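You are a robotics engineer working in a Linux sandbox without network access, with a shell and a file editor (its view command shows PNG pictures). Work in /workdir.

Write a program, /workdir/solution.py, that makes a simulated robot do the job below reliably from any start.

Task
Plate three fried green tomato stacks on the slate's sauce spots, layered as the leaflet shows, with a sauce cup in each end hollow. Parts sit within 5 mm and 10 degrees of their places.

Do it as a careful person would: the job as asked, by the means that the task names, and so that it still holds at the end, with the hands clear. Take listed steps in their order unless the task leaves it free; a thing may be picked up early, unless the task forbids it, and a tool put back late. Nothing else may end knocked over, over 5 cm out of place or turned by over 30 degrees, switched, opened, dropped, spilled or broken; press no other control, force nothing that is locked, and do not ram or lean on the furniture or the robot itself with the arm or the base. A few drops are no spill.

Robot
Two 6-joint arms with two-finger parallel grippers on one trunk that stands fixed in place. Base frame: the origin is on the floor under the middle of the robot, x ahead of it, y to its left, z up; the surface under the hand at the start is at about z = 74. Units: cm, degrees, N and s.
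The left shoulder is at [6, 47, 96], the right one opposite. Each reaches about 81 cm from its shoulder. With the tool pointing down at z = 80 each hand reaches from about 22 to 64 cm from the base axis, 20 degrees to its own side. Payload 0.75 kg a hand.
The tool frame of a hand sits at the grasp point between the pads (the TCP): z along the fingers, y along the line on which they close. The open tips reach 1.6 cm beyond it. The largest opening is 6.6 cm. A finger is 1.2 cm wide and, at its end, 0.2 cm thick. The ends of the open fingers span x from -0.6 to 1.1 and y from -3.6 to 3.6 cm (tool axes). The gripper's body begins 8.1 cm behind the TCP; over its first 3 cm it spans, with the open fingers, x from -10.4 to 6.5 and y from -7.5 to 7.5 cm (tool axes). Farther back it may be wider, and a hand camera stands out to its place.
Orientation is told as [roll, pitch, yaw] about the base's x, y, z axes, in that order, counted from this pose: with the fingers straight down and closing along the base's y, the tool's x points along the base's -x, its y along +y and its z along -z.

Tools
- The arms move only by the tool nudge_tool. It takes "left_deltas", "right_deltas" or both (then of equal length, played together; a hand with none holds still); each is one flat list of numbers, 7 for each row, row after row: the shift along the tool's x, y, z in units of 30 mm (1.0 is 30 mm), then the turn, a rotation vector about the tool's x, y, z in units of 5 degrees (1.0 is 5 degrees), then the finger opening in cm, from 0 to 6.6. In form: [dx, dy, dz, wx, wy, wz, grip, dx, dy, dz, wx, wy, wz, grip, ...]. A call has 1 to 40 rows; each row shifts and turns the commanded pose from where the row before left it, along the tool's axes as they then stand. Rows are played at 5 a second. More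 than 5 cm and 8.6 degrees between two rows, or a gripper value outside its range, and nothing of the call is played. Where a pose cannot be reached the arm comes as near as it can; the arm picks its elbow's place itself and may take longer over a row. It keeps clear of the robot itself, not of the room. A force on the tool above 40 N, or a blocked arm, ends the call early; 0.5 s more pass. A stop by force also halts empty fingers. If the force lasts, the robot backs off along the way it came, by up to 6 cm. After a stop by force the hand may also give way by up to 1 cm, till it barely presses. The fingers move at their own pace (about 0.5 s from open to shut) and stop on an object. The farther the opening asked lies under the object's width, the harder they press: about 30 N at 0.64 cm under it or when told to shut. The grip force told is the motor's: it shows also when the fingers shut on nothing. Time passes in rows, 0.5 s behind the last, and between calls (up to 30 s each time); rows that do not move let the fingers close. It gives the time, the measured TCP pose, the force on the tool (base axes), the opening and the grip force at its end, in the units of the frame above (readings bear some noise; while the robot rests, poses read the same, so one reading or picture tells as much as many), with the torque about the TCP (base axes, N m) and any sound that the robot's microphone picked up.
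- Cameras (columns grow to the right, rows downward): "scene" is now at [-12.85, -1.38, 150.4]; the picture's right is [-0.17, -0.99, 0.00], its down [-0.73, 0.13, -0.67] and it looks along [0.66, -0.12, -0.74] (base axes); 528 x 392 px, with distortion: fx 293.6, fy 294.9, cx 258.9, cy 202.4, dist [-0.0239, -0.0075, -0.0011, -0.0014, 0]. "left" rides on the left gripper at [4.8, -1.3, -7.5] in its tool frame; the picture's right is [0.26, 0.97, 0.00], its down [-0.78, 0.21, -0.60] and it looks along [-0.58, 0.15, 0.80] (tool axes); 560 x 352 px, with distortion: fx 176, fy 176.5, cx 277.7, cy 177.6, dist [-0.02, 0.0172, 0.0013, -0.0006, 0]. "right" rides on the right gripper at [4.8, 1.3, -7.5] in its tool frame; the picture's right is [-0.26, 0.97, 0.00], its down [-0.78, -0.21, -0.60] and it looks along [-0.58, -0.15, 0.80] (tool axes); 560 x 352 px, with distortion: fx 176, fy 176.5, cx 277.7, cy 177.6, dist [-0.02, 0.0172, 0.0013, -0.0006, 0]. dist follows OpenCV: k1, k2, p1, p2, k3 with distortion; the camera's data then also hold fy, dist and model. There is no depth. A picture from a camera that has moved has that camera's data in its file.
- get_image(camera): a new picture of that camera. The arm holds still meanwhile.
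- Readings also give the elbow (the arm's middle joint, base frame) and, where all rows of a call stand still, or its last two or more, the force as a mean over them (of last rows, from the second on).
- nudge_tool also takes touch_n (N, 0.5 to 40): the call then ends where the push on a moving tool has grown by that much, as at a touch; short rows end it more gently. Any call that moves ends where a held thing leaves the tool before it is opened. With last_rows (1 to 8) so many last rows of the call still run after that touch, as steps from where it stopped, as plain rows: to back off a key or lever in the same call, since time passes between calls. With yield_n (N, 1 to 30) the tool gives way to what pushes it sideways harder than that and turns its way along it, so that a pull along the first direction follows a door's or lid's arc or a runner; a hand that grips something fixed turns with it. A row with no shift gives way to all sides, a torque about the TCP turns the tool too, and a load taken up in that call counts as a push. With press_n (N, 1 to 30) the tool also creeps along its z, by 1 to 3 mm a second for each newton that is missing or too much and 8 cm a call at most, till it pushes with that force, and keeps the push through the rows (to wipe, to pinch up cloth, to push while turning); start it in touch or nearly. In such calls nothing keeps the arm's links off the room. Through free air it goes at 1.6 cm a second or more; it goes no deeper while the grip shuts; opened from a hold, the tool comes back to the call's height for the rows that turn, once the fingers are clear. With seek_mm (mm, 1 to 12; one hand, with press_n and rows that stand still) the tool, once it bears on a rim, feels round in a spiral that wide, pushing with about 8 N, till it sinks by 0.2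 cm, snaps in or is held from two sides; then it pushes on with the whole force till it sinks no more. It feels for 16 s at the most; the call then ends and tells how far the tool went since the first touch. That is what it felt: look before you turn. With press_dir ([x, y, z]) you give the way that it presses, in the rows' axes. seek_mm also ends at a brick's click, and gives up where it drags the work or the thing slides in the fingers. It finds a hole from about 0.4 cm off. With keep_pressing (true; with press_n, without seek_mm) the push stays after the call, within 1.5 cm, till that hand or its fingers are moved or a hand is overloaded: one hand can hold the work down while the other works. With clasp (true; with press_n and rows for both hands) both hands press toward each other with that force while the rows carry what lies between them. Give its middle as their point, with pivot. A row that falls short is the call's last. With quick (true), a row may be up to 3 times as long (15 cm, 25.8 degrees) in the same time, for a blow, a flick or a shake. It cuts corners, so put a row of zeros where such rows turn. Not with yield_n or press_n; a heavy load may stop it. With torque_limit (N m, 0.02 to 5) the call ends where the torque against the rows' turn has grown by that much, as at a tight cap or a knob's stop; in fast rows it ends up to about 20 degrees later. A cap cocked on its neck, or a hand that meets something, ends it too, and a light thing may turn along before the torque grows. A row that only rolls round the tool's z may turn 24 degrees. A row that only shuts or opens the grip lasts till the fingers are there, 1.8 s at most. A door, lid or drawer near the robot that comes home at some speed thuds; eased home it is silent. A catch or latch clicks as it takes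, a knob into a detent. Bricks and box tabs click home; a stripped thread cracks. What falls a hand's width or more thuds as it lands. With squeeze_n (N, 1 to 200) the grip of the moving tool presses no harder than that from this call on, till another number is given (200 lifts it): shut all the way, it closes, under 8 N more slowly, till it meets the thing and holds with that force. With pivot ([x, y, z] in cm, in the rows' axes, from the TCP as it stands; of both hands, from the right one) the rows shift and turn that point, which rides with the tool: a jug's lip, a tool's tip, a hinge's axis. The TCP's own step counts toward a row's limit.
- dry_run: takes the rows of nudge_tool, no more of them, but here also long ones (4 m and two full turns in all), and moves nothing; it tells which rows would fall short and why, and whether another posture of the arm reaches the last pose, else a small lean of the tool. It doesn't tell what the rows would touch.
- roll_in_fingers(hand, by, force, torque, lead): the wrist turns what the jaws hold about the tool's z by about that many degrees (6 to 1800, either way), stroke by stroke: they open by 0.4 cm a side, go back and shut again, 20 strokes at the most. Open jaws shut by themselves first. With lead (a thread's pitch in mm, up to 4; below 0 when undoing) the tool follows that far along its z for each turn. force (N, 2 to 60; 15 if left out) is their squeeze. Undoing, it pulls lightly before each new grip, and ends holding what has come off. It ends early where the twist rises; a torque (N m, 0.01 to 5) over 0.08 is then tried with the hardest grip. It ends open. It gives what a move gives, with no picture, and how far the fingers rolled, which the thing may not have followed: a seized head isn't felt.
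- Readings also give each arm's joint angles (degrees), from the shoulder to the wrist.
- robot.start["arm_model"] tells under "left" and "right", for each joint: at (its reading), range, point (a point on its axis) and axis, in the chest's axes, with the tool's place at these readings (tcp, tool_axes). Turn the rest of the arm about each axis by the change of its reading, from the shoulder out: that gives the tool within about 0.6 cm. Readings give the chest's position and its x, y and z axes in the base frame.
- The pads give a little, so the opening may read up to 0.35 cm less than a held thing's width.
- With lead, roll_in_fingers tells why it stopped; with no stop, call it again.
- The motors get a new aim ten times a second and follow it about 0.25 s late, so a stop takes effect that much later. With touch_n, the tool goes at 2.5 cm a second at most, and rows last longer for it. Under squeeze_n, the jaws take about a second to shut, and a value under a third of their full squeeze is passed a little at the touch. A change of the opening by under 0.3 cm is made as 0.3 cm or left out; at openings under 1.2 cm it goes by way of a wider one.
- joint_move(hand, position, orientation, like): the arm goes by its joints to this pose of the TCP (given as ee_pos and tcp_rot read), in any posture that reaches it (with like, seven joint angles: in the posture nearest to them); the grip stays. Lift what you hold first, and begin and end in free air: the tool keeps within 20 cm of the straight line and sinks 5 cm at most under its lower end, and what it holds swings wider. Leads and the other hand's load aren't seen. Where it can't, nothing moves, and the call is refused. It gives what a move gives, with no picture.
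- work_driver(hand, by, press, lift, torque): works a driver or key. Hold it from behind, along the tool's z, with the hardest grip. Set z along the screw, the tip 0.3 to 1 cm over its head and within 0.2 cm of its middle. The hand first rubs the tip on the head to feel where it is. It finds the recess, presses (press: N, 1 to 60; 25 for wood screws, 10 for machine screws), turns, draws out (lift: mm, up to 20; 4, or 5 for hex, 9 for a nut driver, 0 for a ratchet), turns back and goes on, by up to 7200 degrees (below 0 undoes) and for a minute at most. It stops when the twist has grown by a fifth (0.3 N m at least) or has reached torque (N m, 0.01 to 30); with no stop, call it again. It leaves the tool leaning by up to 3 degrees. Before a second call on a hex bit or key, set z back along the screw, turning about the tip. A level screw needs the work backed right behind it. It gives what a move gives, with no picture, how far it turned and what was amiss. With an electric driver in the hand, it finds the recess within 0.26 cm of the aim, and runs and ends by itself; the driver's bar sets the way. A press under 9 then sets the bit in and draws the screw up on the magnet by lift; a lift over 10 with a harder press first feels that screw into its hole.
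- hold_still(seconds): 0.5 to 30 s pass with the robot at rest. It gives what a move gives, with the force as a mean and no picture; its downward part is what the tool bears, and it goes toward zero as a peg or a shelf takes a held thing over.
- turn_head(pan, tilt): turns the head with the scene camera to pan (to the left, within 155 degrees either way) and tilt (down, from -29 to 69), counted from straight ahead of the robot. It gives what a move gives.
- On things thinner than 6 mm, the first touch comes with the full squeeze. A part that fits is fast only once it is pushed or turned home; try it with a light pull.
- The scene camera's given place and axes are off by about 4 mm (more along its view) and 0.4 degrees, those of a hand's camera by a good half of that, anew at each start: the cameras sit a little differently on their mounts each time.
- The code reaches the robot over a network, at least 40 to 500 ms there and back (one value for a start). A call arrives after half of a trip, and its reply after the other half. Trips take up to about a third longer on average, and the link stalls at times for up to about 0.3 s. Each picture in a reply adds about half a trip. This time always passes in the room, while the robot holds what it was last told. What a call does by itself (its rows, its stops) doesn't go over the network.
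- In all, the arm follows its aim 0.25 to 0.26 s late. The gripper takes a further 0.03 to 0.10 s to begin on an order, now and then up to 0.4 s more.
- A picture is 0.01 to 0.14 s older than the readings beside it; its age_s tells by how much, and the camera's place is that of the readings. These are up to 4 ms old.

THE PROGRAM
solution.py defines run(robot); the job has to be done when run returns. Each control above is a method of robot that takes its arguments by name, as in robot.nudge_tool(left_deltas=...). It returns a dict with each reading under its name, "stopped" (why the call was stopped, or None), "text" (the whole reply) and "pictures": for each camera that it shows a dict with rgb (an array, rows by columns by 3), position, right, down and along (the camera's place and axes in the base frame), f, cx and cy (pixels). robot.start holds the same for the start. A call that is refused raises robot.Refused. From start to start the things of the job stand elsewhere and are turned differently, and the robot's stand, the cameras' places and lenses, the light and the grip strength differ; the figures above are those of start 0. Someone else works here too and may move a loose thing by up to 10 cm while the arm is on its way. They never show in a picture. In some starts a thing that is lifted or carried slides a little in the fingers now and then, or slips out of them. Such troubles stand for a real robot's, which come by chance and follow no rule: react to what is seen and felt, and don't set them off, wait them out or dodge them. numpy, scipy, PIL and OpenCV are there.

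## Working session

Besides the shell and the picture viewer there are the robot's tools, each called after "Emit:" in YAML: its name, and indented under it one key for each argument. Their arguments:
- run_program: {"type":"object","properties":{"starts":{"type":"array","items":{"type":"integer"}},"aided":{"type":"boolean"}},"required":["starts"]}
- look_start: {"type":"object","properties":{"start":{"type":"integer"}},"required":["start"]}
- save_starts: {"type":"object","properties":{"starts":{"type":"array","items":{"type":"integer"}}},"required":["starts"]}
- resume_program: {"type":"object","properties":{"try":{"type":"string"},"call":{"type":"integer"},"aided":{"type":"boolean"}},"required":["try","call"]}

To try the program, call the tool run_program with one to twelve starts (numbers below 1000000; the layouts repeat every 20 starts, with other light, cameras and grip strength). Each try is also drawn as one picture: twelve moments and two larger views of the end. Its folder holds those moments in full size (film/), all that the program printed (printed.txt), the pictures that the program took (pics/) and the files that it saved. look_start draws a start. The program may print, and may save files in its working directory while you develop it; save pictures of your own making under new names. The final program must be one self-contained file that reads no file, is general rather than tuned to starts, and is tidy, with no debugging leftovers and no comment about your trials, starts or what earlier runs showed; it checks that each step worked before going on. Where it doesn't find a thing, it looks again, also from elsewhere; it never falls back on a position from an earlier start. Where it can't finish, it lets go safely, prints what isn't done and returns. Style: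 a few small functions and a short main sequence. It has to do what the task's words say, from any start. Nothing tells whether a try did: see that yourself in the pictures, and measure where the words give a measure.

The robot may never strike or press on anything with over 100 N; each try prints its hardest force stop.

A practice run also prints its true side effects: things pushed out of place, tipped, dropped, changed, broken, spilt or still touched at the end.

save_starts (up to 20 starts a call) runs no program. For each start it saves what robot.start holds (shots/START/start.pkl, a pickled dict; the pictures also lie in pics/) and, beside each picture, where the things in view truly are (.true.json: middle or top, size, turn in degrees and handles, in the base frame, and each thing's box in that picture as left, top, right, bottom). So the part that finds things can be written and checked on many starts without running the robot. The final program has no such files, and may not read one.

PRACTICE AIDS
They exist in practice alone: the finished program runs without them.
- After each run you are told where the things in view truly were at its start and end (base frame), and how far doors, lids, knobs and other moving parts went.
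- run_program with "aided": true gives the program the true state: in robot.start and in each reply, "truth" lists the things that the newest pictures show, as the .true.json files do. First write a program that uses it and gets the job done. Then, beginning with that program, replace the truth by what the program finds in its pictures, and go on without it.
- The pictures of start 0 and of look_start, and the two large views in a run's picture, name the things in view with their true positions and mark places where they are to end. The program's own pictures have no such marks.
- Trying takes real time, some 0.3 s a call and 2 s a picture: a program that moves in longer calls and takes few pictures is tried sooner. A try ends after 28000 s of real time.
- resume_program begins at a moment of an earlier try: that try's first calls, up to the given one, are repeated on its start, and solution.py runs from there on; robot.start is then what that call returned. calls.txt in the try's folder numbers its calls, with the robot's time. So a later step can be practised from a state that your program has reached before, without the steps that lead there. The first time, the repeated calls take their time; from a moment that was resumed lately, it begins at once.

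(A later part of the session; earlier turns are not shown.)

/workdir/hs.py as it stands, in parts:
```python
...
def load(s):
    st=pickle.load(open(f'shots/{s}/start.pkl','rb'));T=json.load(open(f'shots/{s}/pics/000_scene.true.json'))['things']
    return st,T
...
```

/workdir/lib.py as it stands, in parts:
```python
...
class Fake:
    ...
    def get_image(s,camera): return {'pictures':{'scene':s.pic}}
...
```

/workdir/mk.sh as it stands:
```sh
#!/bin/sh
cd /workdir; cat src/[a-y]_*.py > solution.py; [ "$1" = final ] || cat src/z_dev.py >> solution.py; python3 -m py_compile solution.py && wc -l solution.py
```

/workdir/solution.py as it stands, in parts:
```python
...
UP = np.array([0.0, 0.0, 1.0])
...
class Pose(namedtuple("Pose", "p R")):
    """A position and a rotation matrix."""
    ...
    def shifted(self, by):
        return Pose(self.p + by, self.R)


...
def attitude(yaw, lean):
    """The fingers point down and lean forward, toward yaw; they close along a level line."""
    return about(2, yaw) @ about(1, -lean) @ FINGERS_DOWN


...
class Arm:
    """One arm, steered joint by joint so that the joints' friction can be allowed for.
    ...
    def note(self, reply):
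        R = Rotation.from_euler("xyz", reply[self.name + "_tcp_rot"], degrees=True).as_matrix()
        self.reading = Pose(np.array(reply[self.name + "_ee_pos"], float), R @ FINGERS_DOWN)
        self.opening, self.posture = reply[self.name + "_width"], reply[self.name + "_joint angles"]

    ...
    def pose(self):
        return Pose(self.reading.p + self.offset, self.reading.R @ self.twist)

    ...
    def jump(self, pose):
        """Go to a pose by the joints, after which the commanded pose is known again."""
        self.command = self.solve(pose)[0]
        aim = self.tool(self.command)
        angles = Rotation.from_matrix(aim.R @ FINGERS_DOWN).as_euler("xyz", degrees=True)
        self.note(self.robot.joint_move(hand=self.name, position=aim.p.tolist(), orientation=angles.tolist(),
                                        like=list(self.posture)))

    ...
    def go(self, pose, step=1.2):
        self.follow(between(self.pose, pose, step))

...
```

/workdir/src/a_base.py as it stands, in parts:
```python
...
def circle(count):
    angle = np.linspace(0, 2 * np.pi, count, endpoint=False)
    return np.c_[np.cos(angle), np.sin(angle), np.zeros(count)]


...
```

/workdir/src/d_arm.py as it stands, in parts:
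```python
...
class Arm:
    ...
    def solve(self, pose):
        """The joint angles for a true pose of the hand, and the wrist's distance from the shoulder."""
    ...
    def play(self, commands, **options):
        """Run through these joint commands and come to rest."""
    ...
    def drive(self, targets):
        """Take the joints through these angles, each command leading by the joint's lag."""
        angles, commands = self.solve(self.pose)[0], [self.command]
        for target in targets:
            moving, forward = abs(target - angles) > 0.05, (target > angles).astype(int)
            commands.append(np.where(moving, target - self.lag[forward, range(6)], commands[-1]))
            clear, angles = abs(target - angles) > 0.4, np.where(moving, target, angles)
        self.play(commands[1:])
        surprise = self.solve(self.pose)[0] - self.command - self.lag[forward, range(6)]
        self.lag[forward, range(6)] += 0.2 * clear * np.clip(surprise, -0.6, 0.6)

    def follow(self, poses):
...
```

Emit:
run_program:
  starts: [9]
  aided: true

```text
start 9: the program ran to its end; ended at 6 s after 4 calls; force stops 0; side effects: none; picture: runs/008_start9/film.png
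truly, at the start (base frame, cm): slate platter middle [45.0, 5.2, 74.8], turned -85.0 degrees; fried green tomato middle [50.0, 44.0, 75.1], turned -90.0 degrees; mozzarella round middle [49.1, -22.8, 74.9], turned -43.0 degrees; red tomato slice middle [40.2, -29.1, 74.9], turned 4.0 degrees; fried green tomato middle [50.0, 35.0, 75.1], turned 51.0 degrees; pickle chip middle [39.2, -47.2, 74.5], turned 141.0 degrees; fried green tomato middle [43.4, 44.0, 75.1], turned 145.0 degrees; ham round middle [40.1, -22.9, 74.9], turned -168.0 degrees; pimento cheese round middle [49.2, -29.0, 74.9], turned -121.0 degrees; fried green tomato middle [43.4, 35.0, 75.1], turned -74.0 degrees; yellow cherry tomato half middle [33.3, -45.7, 74.9], turned 61.0 degrees; fried green tomato middle [36.8, 44.0, 75.1], turned 20.0 degrees; mozzarella round middle [31.2, -35.4, 74.9], turned 67.0 degrees; red tomato slice middle [31.1, -23.0, 74.9], turned 114.0 degrees; fried green tomato middle [36.8, 35.0, 75.1], turned 161.0 degrees; pickle chip middle [31.2, -29.2, 74.9], turned -152.0 degrees
truly, at the end (base frame, cm): slate platter middle [45.0, 5.2, 74.8], turned -85.0 degrees; fried green tomato middle [50.0, 44.0, 75.1], turned -90.0 degrees; mozzarella round middle [49.1, -22.8, 74.9], turned -43.0 degrees; red tomato slice middle [40.2, -29.1, 74.9], turned 4.0 degrees; fried green tomato middle [50.0, 35.0, 75.1], turned 51.0 degrees; pickle chip middle [39.2, -47.2, 74.5], turned 141.0 degrees; fried green tomato middle [43.4, 44.0, 75.1], turned 145.0 degrees; ham round middle [40.1, -22.9, 74.9], turned -168.0 degrees; pimento cheese round middle [49.2, -29.0, 74.9], turned -121.0 degrees; fried green tomato middle [43.4, 35.0, 75.1], turned -74.0 degrees; yellow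 cherry tomato half middle [33.3, -45.7, 74.9], turned 61.0 degrees; fried green tomato middle [36.8, 44.0, 75.1], turned 20.0 degrees; mozzarella round middle [31.2, -35.4, 74.9], turned 67.0 degrees; red tomato slice middle [31.1, -23.0, 74.9], turned 114.0 degrees; fried green tomato middle [36.8, 35.0, 75.1], turned 161.0 degrees; pickle chip middle [31.2, -29.2, 74.9], turned -152.0 degrees
   ~~~~^^^^^^^^^^^^^^^
  File "solution.py", line 929, in run
    calibrate(arm, table)
    ~~~~~~~~~^^^^^^^^^^^^
  File "solution.py", line 823, in calibrate
    arm.follow(route(arm, table, site.pose @ nominal_hold(FRIED, R).inverse(), 5))
               ~~~~~^^^^^^^^^^^^^^^^^^^^^^^^^^^^^^^^^^^^^^^^^^^^^^^^^^^^^^^^^^^^^
  File "solution.py", line 760, in route
    return poses + between(poses[-1], end, 1.5) * (poses[-1].p[2] > end.p[2] + 0.1)
                   ~~~~~~~~~~~~~~~~~~~~~~~~~~~~~^~~~~~~~~~~~~~~~~~~~~~~~~~~~~~~~~~~
TypeError: can't multiply sequence by non-int of type 'numpy.bool'
```

```bash
cd /workdir && sed -i 's/    return poses + between(poses\[-1\], end, 1.5) \* (poses\[-1\].p\[2\] > end.p\[2\] + 0.1)/    return poses[1:] + between(poses[-1], end, 1.5)/' src/e_plan.py && python3 - <<'E'
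p='/workdir/src/d_arm.py';s=open(p).read()
s=s.replace('''        for target in targets:
            moving, forward = abs(target - angles) > 0.05, (target > angles).astype(int)
            commands.append(np.where(moving, target - self.lag[forward, range(6)], commands[-1]))
            clear, angles = abs(target - angles) > 0.4, np.where(moving, target, angles)
        self.play(commands[1:])
        surprise = self.solve(self.pose)[0] - self.command - self.lag[forward, range(6)]
        self.lag[forward, range(6)] += 0.2 * clear * np.clip(surprise, -0.6, 0.6)
''','''        way, run_up = np.zeros(6, int), np.zeros(6)
        for target in targets:
            moving = abs(target - angles) > 0.05
            forward = np.where(moving, target > angles, way).astype(int)
            run_up = run_up * (forward == way) + moving * abs(target - angles)
            commands.append(np.where(moving, target - self.lag[forward, range(6)], commands[-1]))
            way, angles = forward, np.where(moving, target, angles)
        self.play(commands[1:])
        surprise = self.solve(self.pose)[0] - self.command - self.lag[way, range(6)]
        self.lag[way, range(6)] += 0.2 * (run_up > 0.5) * np.clip(surprise, -0.6, 0.6)
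''')
open(p,'w').write(s)
E
wc -l src/*; ./mk.sh
```

```text
  124 src/a_base.py
  186 src/b_view.py
  186 src/c_table.py
  156 src/d_arm.py
  113 src/e_plan.py
  180 src/f_work.py
   90 src/z_dev.py
 1035 total
1035 solution.py
```

Emit:
run_program:
  starts: [9]
  aided: true

```text
start 9: the program ran to its end; ended at 267 s after 180 calls; force stops 0; side effects: none; picture: runs/009_start9/film.png
truly, at the start (base frame, cm): slate platter middle [45.0, 5.2, 74.8], turned -85.0 degrees; fried green tomato middle [50.0, 44.0, 75.1], turned -90.0 degrees; mozzarella round middle [49.1, -22.8, 74.9], turned -43.0 degrees; red tomato slice middle [40.2, -29.1, 74.9], turned 4.0 degrees; fried green tomato middle [50.0, 35.0, 75.1], turned 51.0 degrees; pickle chip middle [39.2, -47.2, 74.5], turned 141.0 degrees; fried green tomato middle [43.4, 44.0, 75.1], turned 145.0 degrees; ham round middle [40.1, -22.9, 74.9], turned -168.0 degrees; pimento cheese round middle [49.2, -29.0, 74.9], turned -121.0 degrees; fried green tomato middle [43.4, 35.0, 75.1], turned -74.0 degrees; yellow cherry tomato half middle [33.3, -45.7, 74.9], turned 61.0 degrees; fried green tomato middle [36.8, 44.0, 75.1], turned 20.0 degrees; mozzarella round middle [31.2, -35.4, 74.9], turned 67.0 degrees; red tomato slice middle [31.1, -23.0, 74.9], turned 114.0 degrees; fried green tomato middle [36.8, 35.0, 75.1], turned 161.0 degrees; pickle chip middle [31.2, -29.2, 74.9], turned -152.0 degrees
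truly, at the end (base frame, cm): slate platter middle [45.0, 5.2, 74.8], turned -85.0 degrees; fried green tomato middle [50.0, 44.0, 75.1], turned -90.0 degrees; mozzarella round middle [49.1, -22.9, 74.9], turned -43.0 degrees; red tomato slice middle [40.1, -29.1, 74.9], turned 4.0 degrees; fried green tomato middle [50.0, 35.0, 75.1], turned 51.0 degrees; pickle chip middle [39.2, -47.2, 74.5], turned 141.0 degrees; fried green tomato middle [44.1, 14.8, 76.3], turned 50.0 degrees; ham round middle [44.4, 5.2, 77.5], turned -18.0 degrees; pimento cheese round middle [49.1, -29.1, 74.9], turned -121.0 degrees; fried green tomato middle [45.5, -4.1, 76.3], turned -167.0 degrees; yellow cherry tomato half middle [33.3, -45.7, 74.9], turned 61.0 degrees; fried green tomato middle [36.8, 44.0, 75.1], turned 20.0 degrees; mozzarella round middle [44.1, 14.7, 77.5], turned -126.0 degrees; red tomato slice middle [31.1, -23.0, 74.9], turned 114.0 degrees; fried green tomato middle [44.8, 5.3, 76.3], turned -159.0 degrees; pickle chip middle [31.1, -29.2, 74.9], turned -152.0 degrees
Setback: the fingers do not get round the ham
Setback: no ham is in sight and in reach
Setback: no ham is in sight and in reach
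Setback: no ham is in sight and in reach
Not done: ham at place 2; mozzarella at place 3; red tomato at place 1; pimento cheese at place 2; red tomato at place 3; fried tomato at place 1; fried tomato at place 2; fried tomato at place 3; pickle at place 1; cherry tomato half at place 2; pickle at place 3; pink sauce cup at place 0; white sauce cup at place 4;
```

```bash
cd /workdir; cat runs/009_start9/dev.txt | cut -c1-190; ls runs/009_start9/pics | head -5
```

```text
[4 6] LOOK 17 of 17 slate [45.21  5.33 74.  ]
[6 11]    slate off [ 0.27  0.42 -0.13] d_mm [ 2.73  4.18 -1.33] twist [-0.55  1.2   0.61] sup 1.0
[10 21]    slate off [ 0.39 -0.36  0.17] d_mm [ 3.89 -3.63  1.66] twist [-2.63  1.35  2.44] sup 0.99
[12 27] MOVE fried tomato left [43.4  35.2  74.37] -> 3 [46.   -4.13 75.56] lean 25 yaws 45 -50 cost 3.5
[14 30]    part fried tomato [43.25 34.82 74.03] d_mm [-1.48 -3.8  -3.39] tilt [0.57 1.03] sup 0.92 true [43.4, 35.0] z74.4 tilt0
[16 33]    part fried tomato [43.26 34.97 74.  ] d_mm [ 0.06  1.54 -0.28] tilt [0.66 1.28] sup 0.89 true [43.4, 35.0] z74.4 tilt0
[17 34]    trim [-1.11 -1.64  3.1 ] -> [0.55 0.02 0.52] calls 1 True rot [ 0.39 -0.73  1.1 ]
[18 36]    trim [-0.42  0.21  0.69] -> [-0.42  0.21  0.69] calls 0 True rot [-0.14  0.02  0.38]
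[19 38]    grip 0 -> 5.26 moved [ 0.6 -0.1 -0.7]
[21 40]    part fried tomato [43.36 35.2  76.69] d_mm [ 1.46  2.11 -1.  ] tilt [0.12 1.65] sup 0.74 true [43.3, 35.0] z77.1 tilt0
[21 40]    load [0.52 0.05 2.21] axis [-23.95   0.35] w 5.26
[23 46]    part fried tomato [45.79 -4.06 77.43] d_mm [-0.06 -0.28 -0.06] tilt [ 0.84 -0.41] sup 0.82 true [45.5, -4.0] z77.4 tilt2
[23 46]    load [0.5  0.02 2.22] axis [-24.14   0.71] w 5.26
[23 46]    slate off [ 0.37  0.37 -0.3 ] d_mm [ 0.98 -0.46 -1.71] twist [-0.58  1.35  0.77] sup 0.97
[25 47]    part fried tomato [45.93 -4.08 75.9 ] d_mm [ 0.55 -0.37 -0.22] tilt [-0.23  0.02] sup 0.78 true [45.5, -4.0] z76.1 tilt1
[25 47]    load [0.45 0.04 2.27] axis [-23.8    0.39] w 5.26
[25 47]    slate off [ 0.4   0.34 -0.33] d_mm [ 0.25 -0.31 -0.22] twist [-0.5   1.37  0.78] sup 0.99
[28 51]    trim [-0.47  0.25 -1.81] -> [-0.03  0.41  1.53] calls 3 True rot [0.8  0.17 0.69]
[29 52]    trim [-0.03  0.41  6.53] -> [-0.23  0.42 -0.99] calls 1 True rot [ 0.06 -0.35  0.65]
[30 53]    grip 6.6 -> 6.6 moved [ 0.4  0.7 -0.4]
[32 55]    slate off [ 0.4   0.39 -0.31] d_mm [0.03 0.46 0.14] twist [-0.64  1.36  0.74] sup 0.98
[32 55]    part fried tomato [45.65 -3.8  75.55] d_mm [-3.28  2.88 -0.11] tilt [ 0.21 -0.42] sup 0.92 true [45.4, -3.9] z75.6 tilt0
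[32 55] CHECK fried tomato 3 err_mm [-3.57 -3.23] true [-4.   -3.95]
[34 57]    part fried tomato [45.66 -3.77 75.62] d_mm [0.06 0.31 0.69] tilt [ 0.2  -0.68] sup 0.84 true [45.4, -3.9] z75.6 tilt0
[36 58]    part fried tomato [45.67 -3.77 75.55] d_mm [ 0.1   0.07 -0.65] tilt [ 0.31 -0.47] sup 0.92 true [45.4, -3.9] z75.6 tilt0
[37 60]    trim [1.14 2.07 1.53] -> [0.19 0.41 0.8 ] calls 1 True rot [0.32 0.25 0.52]
[38 62]    trim [ 0.1   0.05 -0.09] -> [ 0.1   0.05 -0.09] calls 0 True rot [ 0.21 -0.09 -0.1 ]
[39 64]    grip 0 -> 5.3 moved [-0.7  0.4 -2.7]
[41 66]    part fried tomato [45.72 -3.83 77.29] d_mm [ 2.25 -2.44  1.22] tilt [0.18 0.72] sup 0.83 true [45.3, -3.8] z77.5 tilt0
[41 66]    load [0.36 0.02 2.04] axis [-22.57   0.62] w 5.3
[43 68]    part fried tomato [45.96 -4.06 77.63] d_mm [ 0.15 -0.12 -0.14] tilt [-0.06 -0.13] sup 0.83 true [45.6, -4.1] z77.8 tilt1
[43 68]    load [0.34 0.02 2.06] axis [-22.3    0.74] w 5.3
[43 68]    slate off [ 0.41  0.38 -0.3 ] d_mm [ 0.07 -0.11  0.16] twist [-0.58  1.39  0.74] sup 0.98
[45 69]    part fried tomato [46.09 -4.33 76.58] d_mm [0.07 0.72 0.75] tilt [-1.33 -0.21] sup 0.8 true [45.7, -4.4] z76.7 tilt1
[45 69]    load [0.36 0.07 1.97] axis [-22.29  -0.54] w 5.3
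[45 69]    slate off [ 0.38  0.36 -0.3 ] d_mm [-0.26 -0.15 -0.05] twist [-0.55  1.4   0.73] sup 0.99
[50 75]    trim [ 0.58 -2.14  5.14] -> [-0.55  0.73 -0.68] calls 5 True rot [ 0.07 -0.4   2.39]
[51 76]    trim [-0.55  0.73  4.32] -> [-0.79  0.74 -1.22] calls 1 True rot [-0.45 -0.87  2.19]
[52 79]    grip 6.6 -> 6.6 moved [-0.5 -0.9  0.4]
[54 80]    slate off [ 0.39  0.35 -0.33] d_mm [ 0.13 -0.07 -0.25] twist [-0.66  1.38  0.74] sup 0.99
[54 80]    part fried tomato [45.73 -3.99 75.55] d_mm [-1.91  0.7  -0.1 ] tilt [ 0.38 -0.29] sup 0.92 true [45.5, -4.1] z75.6 tilt0
[54 80] CHECK fried tomato 3 err_mm [-1.66 -2.57] true [-1.92 -3.12]
[57 87] LOOK 16 of 16 slate [45.21  5.33 74.  ]
[57 87] MOVE fried tomato left [37.   35.1  74.37] -> 2 [45.21  5.33 75.56] lean 0 yaws -40 0 cost 0.9
[59 91]    part fried tomato [37.19 35.23 74.1 ] d_mm [ 1.85  1.31 -2.69] tilt [-0.02  0.05] sup 1.0 true [36.8, 35.0] z74.4 tilt0
[61 93]    part fried tomato [37.14 35.23 74.05] d_mm [-0.41 -0.06 -0.49] tilt [ 0.06 -0.04] sup 0.96 true [36.8, 35.0] z74.4 tilt0
[61 93]    trim [0.38 0.   4.81] -> [0.38 0.   4.81] calls 0 True rot [-0.07 -0.11 -0.33]
[63 96]    trim [0.98 0.16 1.81] -> [0.05 0.48 0.41] calls 1 True rot [-0.   -0.12 -0.14]
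[64 99]    grip 0 -> 5.28 moved [-0.6  0.6 -0.4]
[66 100]    part fried tomato [37.62 35.18 76.97] d_mm [ 1.24 -1.17 -1.07] tilt [-1.38  0.31] sup 0.76 true [37.2, 35.0] z77.3 tilt1
[66 100]    load [ 0.23 -0.01  2.01] axis [ 0.67 -0.12] w 5.26
[68 105]    part fried tomato [45.18  5.34 77.55] d_mm [ 0.1   0.05 -0.14] tilt [-0.51 -0.58] sup 0.83 true [44.9, 5.4] z77.8 tilt2
[68 105]    load [ 0.22 -0.01  2.02] axis [ 1.13 -0.47] w 5.26
[68 105]    slate off [ 0.37  0.47 -0.08] d_mm [-0.23  1.19  2.43] twist [-1.5   0.49  0.48] sup 0.97
[70 107]    part fried tomato [45.32  5.13 76.43] d_mm [ 0.04 -0.   -0.03] tilt [-0.44  0.17] sup 0.83 true [45.0, 5.0] z76.6 tilt0
[70 107]    load [ 0.22 -0.01  2.02] axis [ 1.11 -0.82] w 5.26
[70 107]    slate off [ 0.37  0.45 -0.07] d_mm [-0.04 -0.2   0.17] twist [-1.53  0.5   0.51] sup 0.96
[72 109]    trim [ 1.02 -2.26  3.9 ] -> [-0.26 -0.5  -1.06] calls 2 True rot [ 0.14  0.07 -0.21]
[73 111]    trim [-0.26 -0.5   3.94] -> [-0.72  0.56 -0.46] calls 1 True rot [ 0.04 -0.03 -0.21]
[74 112]    grip 6.6 -> 6.56 moved [ 0.2 -0.3 -0.7]
[76 114]    slate off [ 0.34  0.47 -0.11] d_mm [-0.23  0.16 -0.45] twist [-1.52  0.54  0.49] sup 0.96
[76 114]    part fried tomato [45.09  5.37 75.58] d_mm [-0.55 -0.18  0.19] tilt [-0.51  0.25] sup 0.79 true [44.8, 5.3] z75.6 tilt0
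[76 114] CHECK fried tomato 2 err_mm [-0.49 -1.24] true [-1.17 -1.91]
[79 119] LOOK 15 of 15 slate [45.21  5.33 74.  ]
[79 119] MOVE fried tomato left [43.4  44.2  74.37] -> 1 [44.43 14.8  75.56] lean 0 yaws 45 -50 cost 0.7
[81 123]    part fried tomato [43.73 44.33 74.36] d_mm [ 3.35  1.25 -0.14] tilt [-0.18 -0.53] sup 0.96 true [43.4, 44.0] z74.4 tilt0
[83 125]    part fried tomato [43.76 44.38 74.25] d_mm [ 0.24  0.56 -1.06] tilt [-0.01 -0.2 ] sup 0.85 true [43.4, 44.0] z74.4 tilt0
[83 125]    trim [ 0.95 -0.45  5.04] -> [ 0.95 -0.45  5.04] calls 0 True rot [ 0.42 -0.39 -0.03]
[85 128]    trim [ 0.3  -0.16  1.68] -> [-0.86 -0.3  -0.11] calls 1 True rot [0.07 0.34 0.8 ]
[86 131]    grip 0 -> 5.19 moved [ 0.9  0.2 -0.4]
[88 132]    part fried tomato [44.18 44.3  77.04] d_mm [ 1.24  0.34 -0.87] tilt [-1.64 -0.92] sup 0.72 true [43.8, 43.9] z77.2 tilt1
[88 132]    load [ 0.29 -0.07  1.99] axis [1.53 0.1 ] w 5.19
[90 137]    part fried tomato [44.42 14.88 77.78] d_mm [ 0.26 -0.06 -0.21] tilt [-0.7   0.02] sup 0.78 true [44.2, 14.8] z77.9 tilt3
[90 137]    load [ 0.27 -0.05  2.01] axis [ 2.04 -0.34] w 5.19
[90 137]    slate off [ 0.33  0.41 -0.09] d_mm [-0.1  -0.63  0.25] twist [-0.35  1.41  0.61] sup 0.99
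[92 139]    part fried tomato [44.36 14.89 76.22] d_mm [0.39 0.11 0.02] tilt [1.04 0.18] sup 0.71 true [44.1, 14.8] z76.4 tilt2
[92 139]    load [ 0.25 -0.01  2.01] axis [1.51 0.55] w 5.19
[92 139]    slate off [ 0.34  0.4  -0.08] d_mm [ 0.04 -0.04  0.11] twist [-0.28  1.46  0.65] sup 0.99
[95 142]    trim [-0.66  0.82  1.74] -> [ 0.31 -0.04  0.19] calls 3 True rot [-0.1   0.8  -0.06]
[96 144]    trim [ 0.31 -0.04  5.19] -> [-0.44  0.52 -1.14] calls 1 True rot [-0.49  0.34  0.14]
[97 145]    grip 6.6 -> 6.6 moved [-0.2  0.  -0.6]
[99 147]    slate off [ 0.35  0.4  -0.1 ] d_mm [ 0.09 -0.02 -0.21] twist [-0.28  1.49  0.57] sup 0.98
[99 147]    part fried tomato [44.31 14.91 75.53] d_mm [-0.76  0.57 -0.25] tilt [-0.38  0.07] sup 0.85 true [44.1, 14.8] z75.6 tilt0
[99 147] CHECK fried tomato 1 err_mm [-1.19 -1.1 ] true [-1.42 -0.6 ]
[102 152] LOOK 14 of 14 slate [45.21  5.33 74.  ]
[102 152] MOVE mozzarella right [ 31.6  -35.7   74.37] -> None [30.  0. 74.] lean 0 yaws -65 75 cost 5.7
[104 157]    part mozzarella [ 32.06 -35.5   74.36] d_mm [ 4.61  2.03 -0.05] tilt [-0.54 -0.12] sup 1.0 true [31.2, -35.4] z74.4 tilt0
[106 159]    part mozzarella [ 31.79 -35.49  74.33] d_mm [-2.73  0.04 -0.39] tilt [-0.91 -0.2 ] sup 0.93 true [31.2, -35.4] z74.4 tilt0
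[107 160]    trim [3.16 1.03 4.24] -> [ 0.5  -1.03 -0.  ] calls 1 True rot [-0.27  0.81  0.83]
[109 163]    trim [1.33 0.3  1.67] -> [1.54 0.55 1.18] calls 1 True rot [-0.11 -0.35 -0.14]
[110 165]    grip 0 -> 4.82 moved [ 0.5  0.7 -0.6]
[112 166]    part mozzarella [ 32.34 -35.04  77.05] d_mm [-0.07 -0.43 -0.54] tilt [-3.43 -1.26] sup 0.94 true [31.9, -34.9] z77.0 tilt1
[112 166]    load [ 0.36 -0.03  1.9 ] axis [ 0.29 -1.41] w 4.82
[114 173]    trim [-0.64 -1.55 -2.62] -> [-0.64 -1.55 -2.62] calls 0 True rot [-0.37 -0.07  0.11]
[115 175]    grip 6.3 -> 6.29 moved [-0.1 -0.2 -0.4]
[119 182] LOOK 14 of 14 slate [45.21  5.33 74.  ]
[119 182] MOVE mozzarella left [29.81 -0.2  74.  ] -> 1 [44.43 14.8  76.92] lean 0 yaws -60 -35 cost 0.0
[121 187]    part mozzarella [29.63 -0.3  73.82] d_mm [-1.79 -1.01 -1.79] tilt [ 0.14 -0.09] sup 0.89 true [29.6, -0.2] z74.0 tilt0
[123 189]    part mozzarella [29.68 -0.29 73.8 ] d_mm [ 0.53  0.06 -0.16] tilt [-0.04  0.29] sup 1.0 true [29.6, -0.2] z74.0 tilt0
[124 191]    trim [-2.   -0.01  1.7 ] -> [ 0.54 -0.39  0.97] calls 1 True rot [ 0.3  -0.4   0.13]
[125 192]    trim [-1.26  0.24 -0.6 ] -> [-1.26  0.24 -0.6 ] calls 0 True rot [ 0.34  0.32 -0.38]
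[126 194]    grip 0 -> 4.82 moved [-0.5 -0.6 -0.6]
[128 196]    part mozzarella [29.57 -0.29 75.7 ] d_mm [ 0.96 -1.09  0.13] tilt [0.27 0.82] sup 0.93 true [29.4, -0.2] z75.9 tilt0
[128 196]    load [0.26 0.03 1.84] axis [1.17 0.34] w 4.8
[130 199]    part mozzarella [44.46 14.89 79.05] d_mm [ 0.05 -0.06 -0.06] tilt [-0.19  0.46] sup 0.9 true [44.2, 14.8] z79.2 tilt1
[130 199]    load [0.25 0.03 1.84] axis [1.69 0.56] w 4.8
[130 199]    slate off [ 0.34  0.41 -0.11] d_mm [-0.06  0.07 -0.14] twist [-0.77  1.26  0.56] sup 0.98
[132 201]    part mozzarella [44.53 14.71 77.68] d_mm [ 0.06 -0.04 -0.09] tilt [-0.29  0.46] sup 0.93 true [44.2, 14.6] z77.9 tilt1
[132 201]    load [0.24 0.03 1.85] axis [1.89 0.69] w 4.8
[132 201]    slate off [ 0.33  0.41 -0.07] d_mm [-0.06  0.08  0.42] twist [-0.76  1.27  0.58] sup 0.98
[135 205]    trim [ 1.01 -0.83  3.04] -> [ 0.54 -0.76  0.18] calls 3 True rot [-0.43 -0.2  -0.1 ]
[136 206]    trim [ 0.54 -0.76  5.18] -> [ 0.91 -0.95  1.25] calls 1 True rot [-0.77 -0.7  -0.4 ]
[137 208]    grip 6.3 -> 6.29 moved [-1.   1.  -1.8]
[139 209]    slate off [ 0.33  0.41 -0.12] d_mm [-0.06  0.   -0.49] twist [-0.74  1.3   0.55] sup 0.99
[139 209]    part mozzarella [44.31 14.82 76.87] d_mm [-2.06  1.19 -0.47] tilt [-0.11 -0.01] sup 0.95 true [44.1, 14.7] z77.0 tilt0
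[139 209] CHECK mozzarella 1 err_mm [-0.33 -1.13] true [-0.42 -0.69]
[142 214] LOOK 13 of 13 slate [45.21  5.33 74.  ]
[142 214] MOVE ham right [ 40.3  -23.    74.37] -> 2 [45.21  5.33 76.92] lean 25 yaws -85 60 cost 3.0
[144 219]    part ham [ 41.35 -22.83  74.3 ] d_mm [10.5   1.68 -0.66] tilt [-2.04 -0.39] sup 0.97 true [40.1, -22.9] z74.4 tilt0
[146 221]    part ham [ 41.04 -22.86  74.24] d_mm [-3.1  -0.25 -0.63] tilt [-3.14 -0.69] sup 0.98 true [40.1, -22.9] z74.4 tilt0
[147 222]    trim [3.24 3.13 2.78] -> [ 0.62 -0.3  -0.32] calls 1 True rot [-0.44  0.09 -2.24]
[150 226]    trim [0.45 0.6  1.37] -> [0.96 0.25 1.08] calls 2 True rot [-0.2  -0.26  0.73]
[151 228]    grip 0 -> 5.04 moved [ 1.3 -0.2 -0.2]
[153 230]    part ham [ 41.   -22.86  76.49] d_mm [-0.27  0.31 -0.21] tilt [-4.65 -0.76] sup 0.95 true [40.3, -23.0] z76.5 tilt1
[153 230]    load [ 0.71 -0.02  1.99] axis [-24.39  -1.74] w 4.84
[155 236]    part ham [45.08  5.21 78.79] d_mm [ 0.06  0.17 -0.37] tilt [0.76 0.03] sup 0.9 true [45.0, 5.0] z78.9 tilt1
[155 236]    load [ 0.71 -0.02  2.03] axis [-24.23  -2.39] w 4.91
[155 236]    slate off [ 0.65 -0.44  0.14] d_mm [ 2.57 -0.76 -0.27] twist [-2.38  1.05  3.09] sup 0.98
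[157 237]    part ham [45.25  5.43 77.56] d_mm [ 0.15  0.21 -0.21] tilt [-0.06 -0.45] sup 0.94 true [44.9, 5.3] z77.8 tilt0
[157 237]    load [ 0.7  -0.02  2.06] axis [-23.99  -2.62] w 4.91
[157 237]    slate off [ 0.68 -0.45  0.12] d_mm [ 0.3  -0.13 -0.17] twist [-2.36  1.07  3.16] sup 0.97
[158 239]    trim [0.67 0.83 1.23] -> [0.44 1.   0.88] calls 1 True rot [ 0.13 -0.09  0.29]
[159 240]    trim [0.44 1.   5.88] -> [-0.62 -1.04 -1.21] calls 1 True rot [-0.06 -0.5   0.97]
[160 241]    grip 6.5 -> 6.51 moved [-0.7 -1.1 -3.2]
[162 243]    slate off [ 0.65 -0.48  0.14] d_mm [-0.23 -0.28  0.15] twist [-2.39  1.07  3.18] sup 0.99
[162 243]    part ham [44.61  5.26 76.89] d_mm [-5.37  0.27 -0.29] tilt [0.14 0.33] sup 0.98 true [44.4, 5.2] z77.0 tilt0
[162 243] CHECK ham 2 err_mm [ 0.27 -6.04] true [-0.52 -5.98]
[164 244]    part ham [44.65  5.2  76.83] d_mm [ 0.38 -0.61 -0.57] tilt [0.16 0.32] sup 1.0 true [44.4, 5.2] z77.0 tilt0
[166 246]    part ham [44.64  5.16 76.85] d_mm [-0.16 -0.37  0.19] tilt [0.22 0.32] sup 0.98 true [44.4, 5.2] z77.0 tilt0
[166 246]    trim [ 0.43 -0.57  2.16] -> [ 0.43 -0.57  2.16] calls 0 True rot [ 0.02 -0.12  0.18]
[175 258]    trim [0.73 1.18 1.24] -> [-0.29 -0.68  1.41] calls 8 False rot [-0.7   0.12 -0.53]
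[175 258] SETBACK the fingers do not get round the ham
[178 264] LOOK 12 of 13 slate [45.21  5.33 74.  ]
[178 264] SETBACK no ham is in sight and in reach
[179 264] LOOK 12 of 13 slate [45.21  5.33 74.  ]
[179 264] SETBACK no ham is in sight and in reach
[180 264] LOOK 12 of 13 slate [45.21  5.33 74.  ]
[180 264] SETBACK no ham is in sight and in reach
000_left.json
000_left.png
000_right.json
000_right.png
000_scene.json
```

```bash
cd /workdir && cat > ov.py <<'E'
# overlay sheet: python3 ov.py run "[call numbers]" cols scale [crop]
import pickle,sys,cv2,glob,numpy as np
run=glob.glob(f'runs/{sys.argv[1]}*')[0];ns=eval(sys.argv[2]);cols=int(sys.argv[3]);s=float(sys.argv[4]);crop=eval(sys.argv[5]) if len(sys.argv)>5 else (0,352,0,560)
R=pickle.load(open(run+'/rec.pkl','rb')) if glob.glob(run+'/rec.pkl') else [];ims=[]
for n in ns:
    f=glob.glob(f'{run}/pics/{n:03d}_*.png')
    if not f:continue
    im=cv2.resize(cv2.imread(f[0]),None,fx=s,fy=s,interpolation=cv2.INTER_CUBIC)
    for k,r in enumerate([r for r in R if r['what']=='draw' and r['n']==n]):
        for u in r['uv']:
            if abs(u).max()<2000:cv2.circle(im,tuple(np.int32(((u+.5)*s-.5)*16)),12,[(0,255,0),(255,255,0),(255,0,255)][k%3],-1,cv2.LINE_AA,4)
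    im=im[int(crop[0]*s):int(crop[1]*s),int(crop[2]*s):int(crop[3]*s)].copy();cv2.putText(im,str(n),(5,20),0,.7,(0,255,255),2);ims.append(im)
while len(ims)%cols:ims.append(ims[0]*0)
cv2.imwrite('v/z.png',np.vstack([np.hstack(ims[k:k+cols]) for k in range(0,len(ims),cols)]))
E
python3 ov.py 009 "[21,25,32,153,157,162]" 3 1.6 "(20,260,120,440)"; python3 - <<'E'
import pickle,numpy as np
np.set_printoptions(precision=2,suppress=True,linewidth=220)
R=[r for r in pickle.load(open('/workdir/runs/009_start9/rec.pkl','rb')) if r['what']=='drive']
for r in R:
    if 24<=r['n']<=40 or 154<=r['n']<=175 or 105<=r['n']<=111:print(r['n'],'want',r['targets'][-1]-r['q0'],'got',r['q']-r['q0'],'lag0',r['q0']-r['c0'],'lag',r['q']-r['c'])
E
```

```text
24 want [-0.09  0.52  1.35  0.77 -2.83 -0.8 ] got [ 0.    0.8   1.45  0.25 -3.07 -0.21] lag0 [ 0.1   0.4   0.81  0.03  0.11 -0.07] lag [ 0.24  0.48 -0.1  -0.84  0.17  0.95]
26 want [ 0.   0.   0.   0.  -0.3  0. ] got [-0.22  0.45 -0.28  1.15 -0.05 -1.34] lag0 [ 0.22  0.31  0.21 -0.77  0.08  0.96] lag [ 0.    0.75 -0.07  0.38  0.61 -0.38]
27 want [ 0.    0.   -1.22  0.    1.86 -1.26] got [ 0.   -0.07 -1.24 -0.54  2.17 -1.18] lag0 [ 0.    0.75 -0.07  0.38  0.61 -0.38] lag [ 0.    0.69  0.86 -0.16  0.04  0.56]
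28 want [0.   0.   0.   0.37 0.   0.52] got [ 0.   -0.05 -0.11  0.43  0.11  0.78] lag0 [ 0.    0.69  0.86 -0.16  0.04  0.56] lag [ 0.01  0.64  0.75 -0.36  0.15  0.07]
29 want [ 0.    0.    1.67  0.   -2.68 -0.08] got [-0.    0.11  1.64  0.08 -2.65 -0.11] lag0 [ 0.01  0.64  0.75 -0.36  0.15  0.07] lag [ 0.01  0.74 -0.21 -0.28  0.38  0.46]
31 want [ 0.   -2.5  -0.27 -0.17  2.77  0.22] got [ 0.01 -1.65 -1.06 -0.08  3.41  0.08] lag0 [-0.01  0.78 -0.24  0.14  0.5  -0.23] lag [-0.    3.36  0.09  0.21  0.44 -0.28]
33 want [ 0.34 -3.06  0.12 -2.07  2.17  2.64] got [ 0.29 -1.86  0.13 -1.78  2.07  2.44] lag0 [-0.02  3.35  0.02  0.11  0.56 -0.19] lag [-0.19  1.45 -0.18  0.42  0.27 -0.36]
35 want [ 0.01  1.67  0.64  0.06 -3.25 -0.09] got [ 0.05  2.01  0.28  0.69 -2.88 -0.71] lag0 [-0.18  1.42 -0.11  0.38  0.26 -0.28] lag [-0.13  0.59 -0.55  0.2   0.71 -0.12]
37 want [ 0.    0.    0.   -0.83  0.    0.49] got [-0.01  0.16 -0.15 -0.62 -0.13  0.04] lag0 [-0.12  0.53 -0.42  0.19  0.74 -0.05] lag [-0.12  0.69 -0.57  0.39  0.61 -0.63]
38 want [ 0.04  1.3   0.71 -0.3  -2.42  0.7 ] got [-0.    1.49  0.51 -0.07 -2.3   0.66] lag0 [-0.12  0.69 -0.57  0.39  0.61 -0.63] lag [-0.13  0.51 -0.45  0.46  0.54 -0.22]
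40 want [ 0.   -2.53 -0.22 -0.04  2.75  0.06] got [ 0.07 -1.91 -0.23 -0.27  2.63  0.27] lag0 [-0.09  0.67 -0.23  0.12  0.25  0.06] lag [-0.01  3.24  0.86 -0.15 -0.2   0.02]
105 want [ 0.06  6.61  0.24 -0.75 -6.59  0.37] got [ 0.    6.34  0.35 -0.46 -6.85  0.42] lag0 [-0.13 -0.08  0.66 -0.11  0.06  0.02] lag [-0.21 -0.08 -0.1   0.49  0.08 -0.23]
107 want [ 0.    0.88  0.    0.    0.   -0.54] got [ 0.02  0.85  0.02 -0.4   0.   -0.86] lag0 [-0.14 -0.07 -0.06  0.55  0.02 -0.17] lag [-0.13  0.11 -0.04  0.15  0.02 -0.08]
108 want [ 0.28  2.09  0.75 -0.45 -3.65  1.61] got [ 0.43  2.11  0.45 -0.95 -3.32  1.94] lag0 [-0.13  0.11 -0.04  0.15  0.02 -0.08] lag [-0.01  0.15 -0.51 -0.24  0.62  0.05]
109 want [0.   0.34 0.   0.   0.   0.22] got [ 0.01  0.01  0.18 -0.01 -0.47  0.43] lag0 [-0.01  0.15 -0.51 -0.24  0.62  0.05] lag [ 0.01 -0.2  -0.33 -0.26  0.15 -0.01]
111 want [ 0.   -4.58 -0.21  0.47  4.79 -0.55] got [ 0.02 -5.09 -0.58  0.87  4.85 -0.99] lag0 [ 0.01 -0.07 -0.36 -0.05 -0.14  0.22] lag [ 0.03  2.08  0.38  0.16 -0.23 -0.26]
154 want [   9.16   14.04  -33.58   19.49  -25.92 -145.33] got [   9.17   14.33  -33.79   19.66  -25.43 -145.74] lag0 [ 0.01  2.8  -0.24  0.16 -0.06  0.25] lag [ 0.16  0.53  0.53  0.    0.24 -0.08]
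156 want [ 0.4   1.17  0.05 -0.94 -1.33  0.38] got [ 0.37  1.51 -0.55 -0.89 -1.15  0.35] lag0 [ 0.17  0.41  0.81 -0.08  0.06  0.03] lag [-0.21  0.64  0.26  0.35  0.57 -0.28]
158 want [ 0.    0.    0.    0.    0.38 -0.13] got [ 0.03  0.19 -0.38  0.02  0.4  -0.51] lag0 [-0.12  0.41  0.77  0.1   0.22  0.04] lag [-0.09  0.6   0.39  0.13 -0.14 -0.14]
159 want [ 0.    0.    1.31  0.   -1.66 -0.6 ] got [ 0.01  0.03  1.43 -0.24 -1.57 -0.55] lag0 [-0.09  0.6   0.39  0.13 -0.14 -0.14] lag [-0.08  0.63 -0.15 -0.12  0.51  0.29]
161 want [ 0.   -2.24 -0.32  0.14  2.56 -0.19] got [ 0.11 -1.75 -0.48  0.42  2.74 -0.61] lag0 [-0.2   0.7   0.33  0.41  0.07 -0.47] lag [-0.09  3.11  0.54  0.14  0.02 -0.16]
163 want [-0.43 -2.6  -1.65  2.71  4.35  0.38] got [-0.54 -2.14 -1.01  2.91  3.89  0.44] lag0 [-0.11  2.99  0.83  0.11 -0.25 -0.1 ] lag [ 0.04  0.82  0.4   0.07 -0.01 -0.19]
165 want [ 0.03  2.33  0.32 -0.04 -3.26 -0.31] got [-0.    2.36  0.32  0.02 -3.29 -0.61] lag0 [ 0.05  0.69  0.75 -0.   -0.28 -0.07] lag [ 0.05  0.48 -0.13  0.02  0.32 -0.04]
167 want [ 0.07  1.51 -0.04 -0.03 -1.38  0.28] got [ 0.05  1.69 -0.39  0.05 -1.41  0.52] lag0 [-0.02  0.32  0.28  0.08  0.02 -0.1 ] lag [-0.2   0.64 -0.11  0.13  0.32 -0.01]
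168 want [ 0.    0.    0.    0.    0.46 -0.46] got [ 0.16  0.03  0.53 -0.48  0.35 -0.39] lag0 [-0.2   0.64 -0.11  0.13  0.32 -0.01] lag [-0.04  0.67  0.42 -0.35 -0.23  0.33]
169 want [ 0.    0.    0.   -0.25 -1.    1.2 ] got [ 0.    0.07 -0.06 -0.73 -1.01  1.52] lag0 [-0.04  0.67  0.42 -0.35 -0.23  0.33] lag [-0.04  0.74  0.36 -0.17  0.33  0.08]
170 want [ 0.    0.    0.    0.46  0.   -0.31] got [ 0.02  0.04 -0.05 -0.01  0.02  0.03] lag0 [-0.04  0.74  0.36 -0.17  0.33  0.08] lag [-0.02  0.77  0.31 -0.57  0.35  0.59]
171 want [ 0.    0.    0.    0.38  0.   -0.17] got [ 0.01 -0.03  0.07  0.01 -0.14  0.  ] lag0 [-0.02  0.77  0.31 -0.57  0.35  0.59] lag [-0.02  0.74  0.38 -0.46  0.21  0.43]
172 want [0.   0.   0.   0.33 0.   0.  ] got [ 0.01  0.03 -0.04 -0.    0.01  0.01] lag0 [-0.02  0.74  0.38 -0.46  0.21  0.43] lag [-0.01  0.77  0.34 -0.42  0.22  0.44]
173 want [ 0.    0.   -0.63  0.34  1.32 -0.11] got [ 0.02 -0.01 -1.02  0.16  1.86  0.01] lag0 [-0.01  0.77  0.34 -0.42  0.22  0.44] lag [ 0.01  0.76  0.3  -0.27  0.42  0.37]
174 want [0.   0.   0.   0.   0.24 0.51] got [-0.01 -0.07  0.11  0.25  0.11  0.25] lag0 [ 0.01  0.76  0.3  -0.27  0.42  0.37] lag [-0.    0.69  0.42 -0.02 -0.14 -0.44]
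175 want [ 0.    0.    0.    0.    0.   -0.81] got [-0.    0.    0.04 -0.16 -0.   -0.52] lag0 [-0.    0.69  0.42 -0.02 -0.14 -0.44] lag [-0.01  0.7   0.46 -0.18 -0.14  0.55]
```

View /workdir/v/z.png

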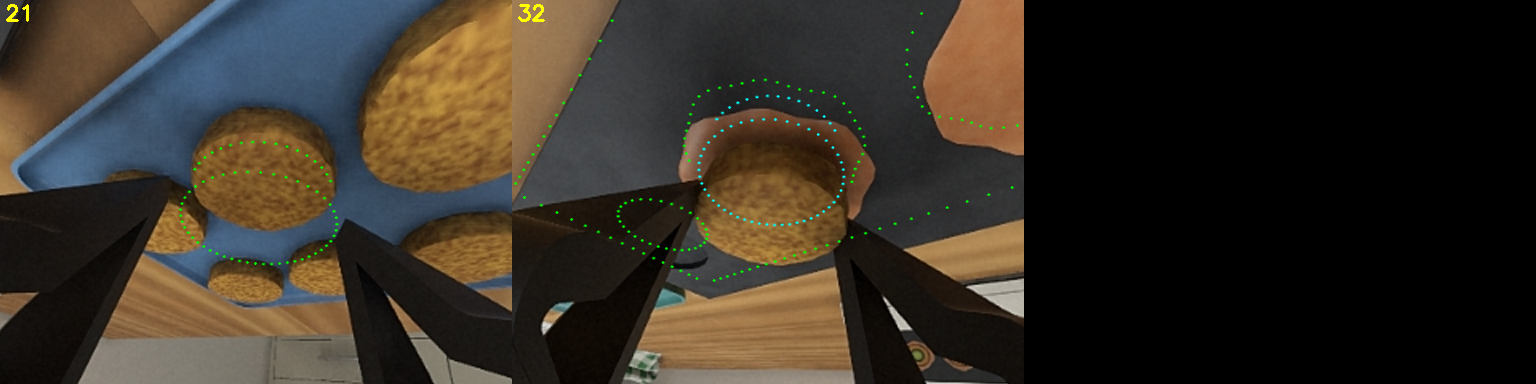

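```bash
cd /workdir && head -24 runs/009_start9/calls.txt | cut -c1-150; ls runs/009_start9/pics | grep png | head -14 | tr '\n' ' '; cat > e3.py <<'E'
np.set_printoptions(precision=2, suppress=True, linewidth=220)
def run(robot):
    f=open('dev.txt','w');A=Arm(robot,'right');B=Arm(robot,'left')
    B.jump(Pose(np.array([28,55.,99]),attitude(0,0)))
    goal=Pose(np.array([44,3.,84]),attitude(53,25));A.jump(goal.shifted(5*UP));A.go(goal)
    def show(tag): print(tag,A.solve(A.pose)[0]-A.command,(A.pose.p-goal.p)*10,np.array(A.posture),file=f)
    show('go')
    for k in range(3):A.note(robot.hold_still(seconds=1));show('hold')
    for k in range(8):A.play([A.command]);show('zero')
    for k in range(3):A.play([A.command]*8);show('zero8')
    for k in range(3):B.play([B.command]);A.note(robot.hold_still(seconds=.5));show('other')
    A.play([A.solve(A.pose)[0]-A.lag.mean(0)]);show('centre')
    for k in range(10):A.play([A.command]);show('zero')
    for k in range(6):A.note(robot.nudge_tool(right_deltas=[0,0,0,0,0,0,5.+1.6*(k%2)]));show('grip')
    r=robot.get_image(camera='right');print(r['taken'],r['text'],file=f);print(robot.hold_still(seconds=.5)['text'],file=f);f.close()
E
cat src/[a-d]_*.py e3.py > solution.py
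```

```text
1 1.2 s turn_head
2 3.5 s joint_move
3 6.0 s joint_move
4 6.3 s get_image
5 11.0 s nudge_tool
6 11.3 s get_image
7 15.6 s nudge_tool
8 16.5 s joint_move
9 21.0 s nudge_tool
10 21.2 s get_image
11 26.1 s nudge_tool
12 27.1 s joint_move
13 30.5 s nudge_tool
14 30.8 s get_image
15 32.8 s nudge_tool
16 33.0 s get_image
17 34.3 s nudge_tool
18 35.9 s nudge_tool
19 38.3 s nudge_tool
20 39.9 s nudge_tool
21 40.2 s get_image
22 45.5 s nudge_tool
23 45.8 s get_image
24 47.1 s nudge_tool
000_left.png 000_right.png 000_scene.png 005_scene.png 007_left.png 013_right.png 018_left.png 021_left.png 027_left.png 030_left.png 032_left.png 040_left.png 043_left.png 045_left.png 
```

Emit:
run_program:
  starts: [9]
  aided: true

```text
start 9: the program ran to its end; ended at 56 s after 42 calls; force stops 0; side effects: none; picture: runs/010_start9/film.png
truly, at the start (base frame, cm): slate platter middle [45.0, 5.2, 74.8], turned -85.0 degrees; fried green tomato middle [50.0, 44.0, 75.1], turned -90.0 degrees; mozzarella round middle [49.1, -22.8, 74.9], turned -43.0 degrees; red tomato slice middle [40.2, -29.1, 74.9], turned 4.0 degrees; fried green tomato middle [50.0, 35.0, 75.1], turned 51.0 degrees; pickle chip middle [39.2, -47.2, 74.5], turned 141.0 degrees; fried green tomato middle [43.4, 44.0, 75.1], turned 145.0 degrees; ham round middle [40.1, -22.9, 74.9], turned -168.0 degrees; pimento cheese round middle [49.2, -29.0, 74.9], turned -121.0 degrees; fried green tomato middle [43.4, 35.0, 75.1], turned -74.0 degrees; yellow cherry tomato half middle [33.3, -45.7, 74.9], turned 61.0 degrees; fried green tomato middle [36.8, 44.0, 75.1], turned 20.0 degrees; mozzarella round middle [31.2, -35.4, 74.9], turned 67.0 degrees; red tomato slice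 middle [31.1, -23.0, 74.9], turned 114.0 degrees; fried green tomato middle [36.8, 35.0, 75.1], turned 161.0 degrees; pickle chip middle [31.2, -29.2, 74.9], turned -152.0 degrees
truly, at the end (base frame, cm): slate platter middle [45.0, 5.2, 74.8], turned -85.0 degrees; fried green tomato middle [50.0, 44.0, 75.1], turned -90.0 degrees; mozzarella round middle [49.1, -22.8, 74.9], turned -43.0 degrees; red tomato slice middle [40.2, -29.1, 74.9], turned 4.0 degrees; fried green tomato middle [50.0, 35.0, 75.1], turned 51.0 degrees; pickle chip middle [39.2, -47.2, 74.5], turned 141.0 degrees; fried green tomato middle [43.4, 44.0, 75.1], turned 145.0 degrees; ham round middle [40.1, -22.9, 74.9], turned -168.0 degrees; pimento cheese round middle [49.2, -29.0, 74.9], turned -121.0 degrees; fried green tomato middle [43.4, 35.0, 75.1], turned -74.0 degrees; yellow cherry tomato half middle [33.3, -45.7, 74.9], turned 61.0 degrees; fried green tomato middle [36.8, 44.0, 75.1], turned 20.0 degrees; mozzarella round middle [31.2, -35.4, 74.9], turned 67.0 degrees; red tomato slice middle [31.1, -23.0, 74.9], turned 114.0 degrees; fried green tomato middle [36.8, 35.0, 75.1], turned 161.0 degrees; pickle chip middle [31.2, -29.2, 74.9], turned -152.0 degrees
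```

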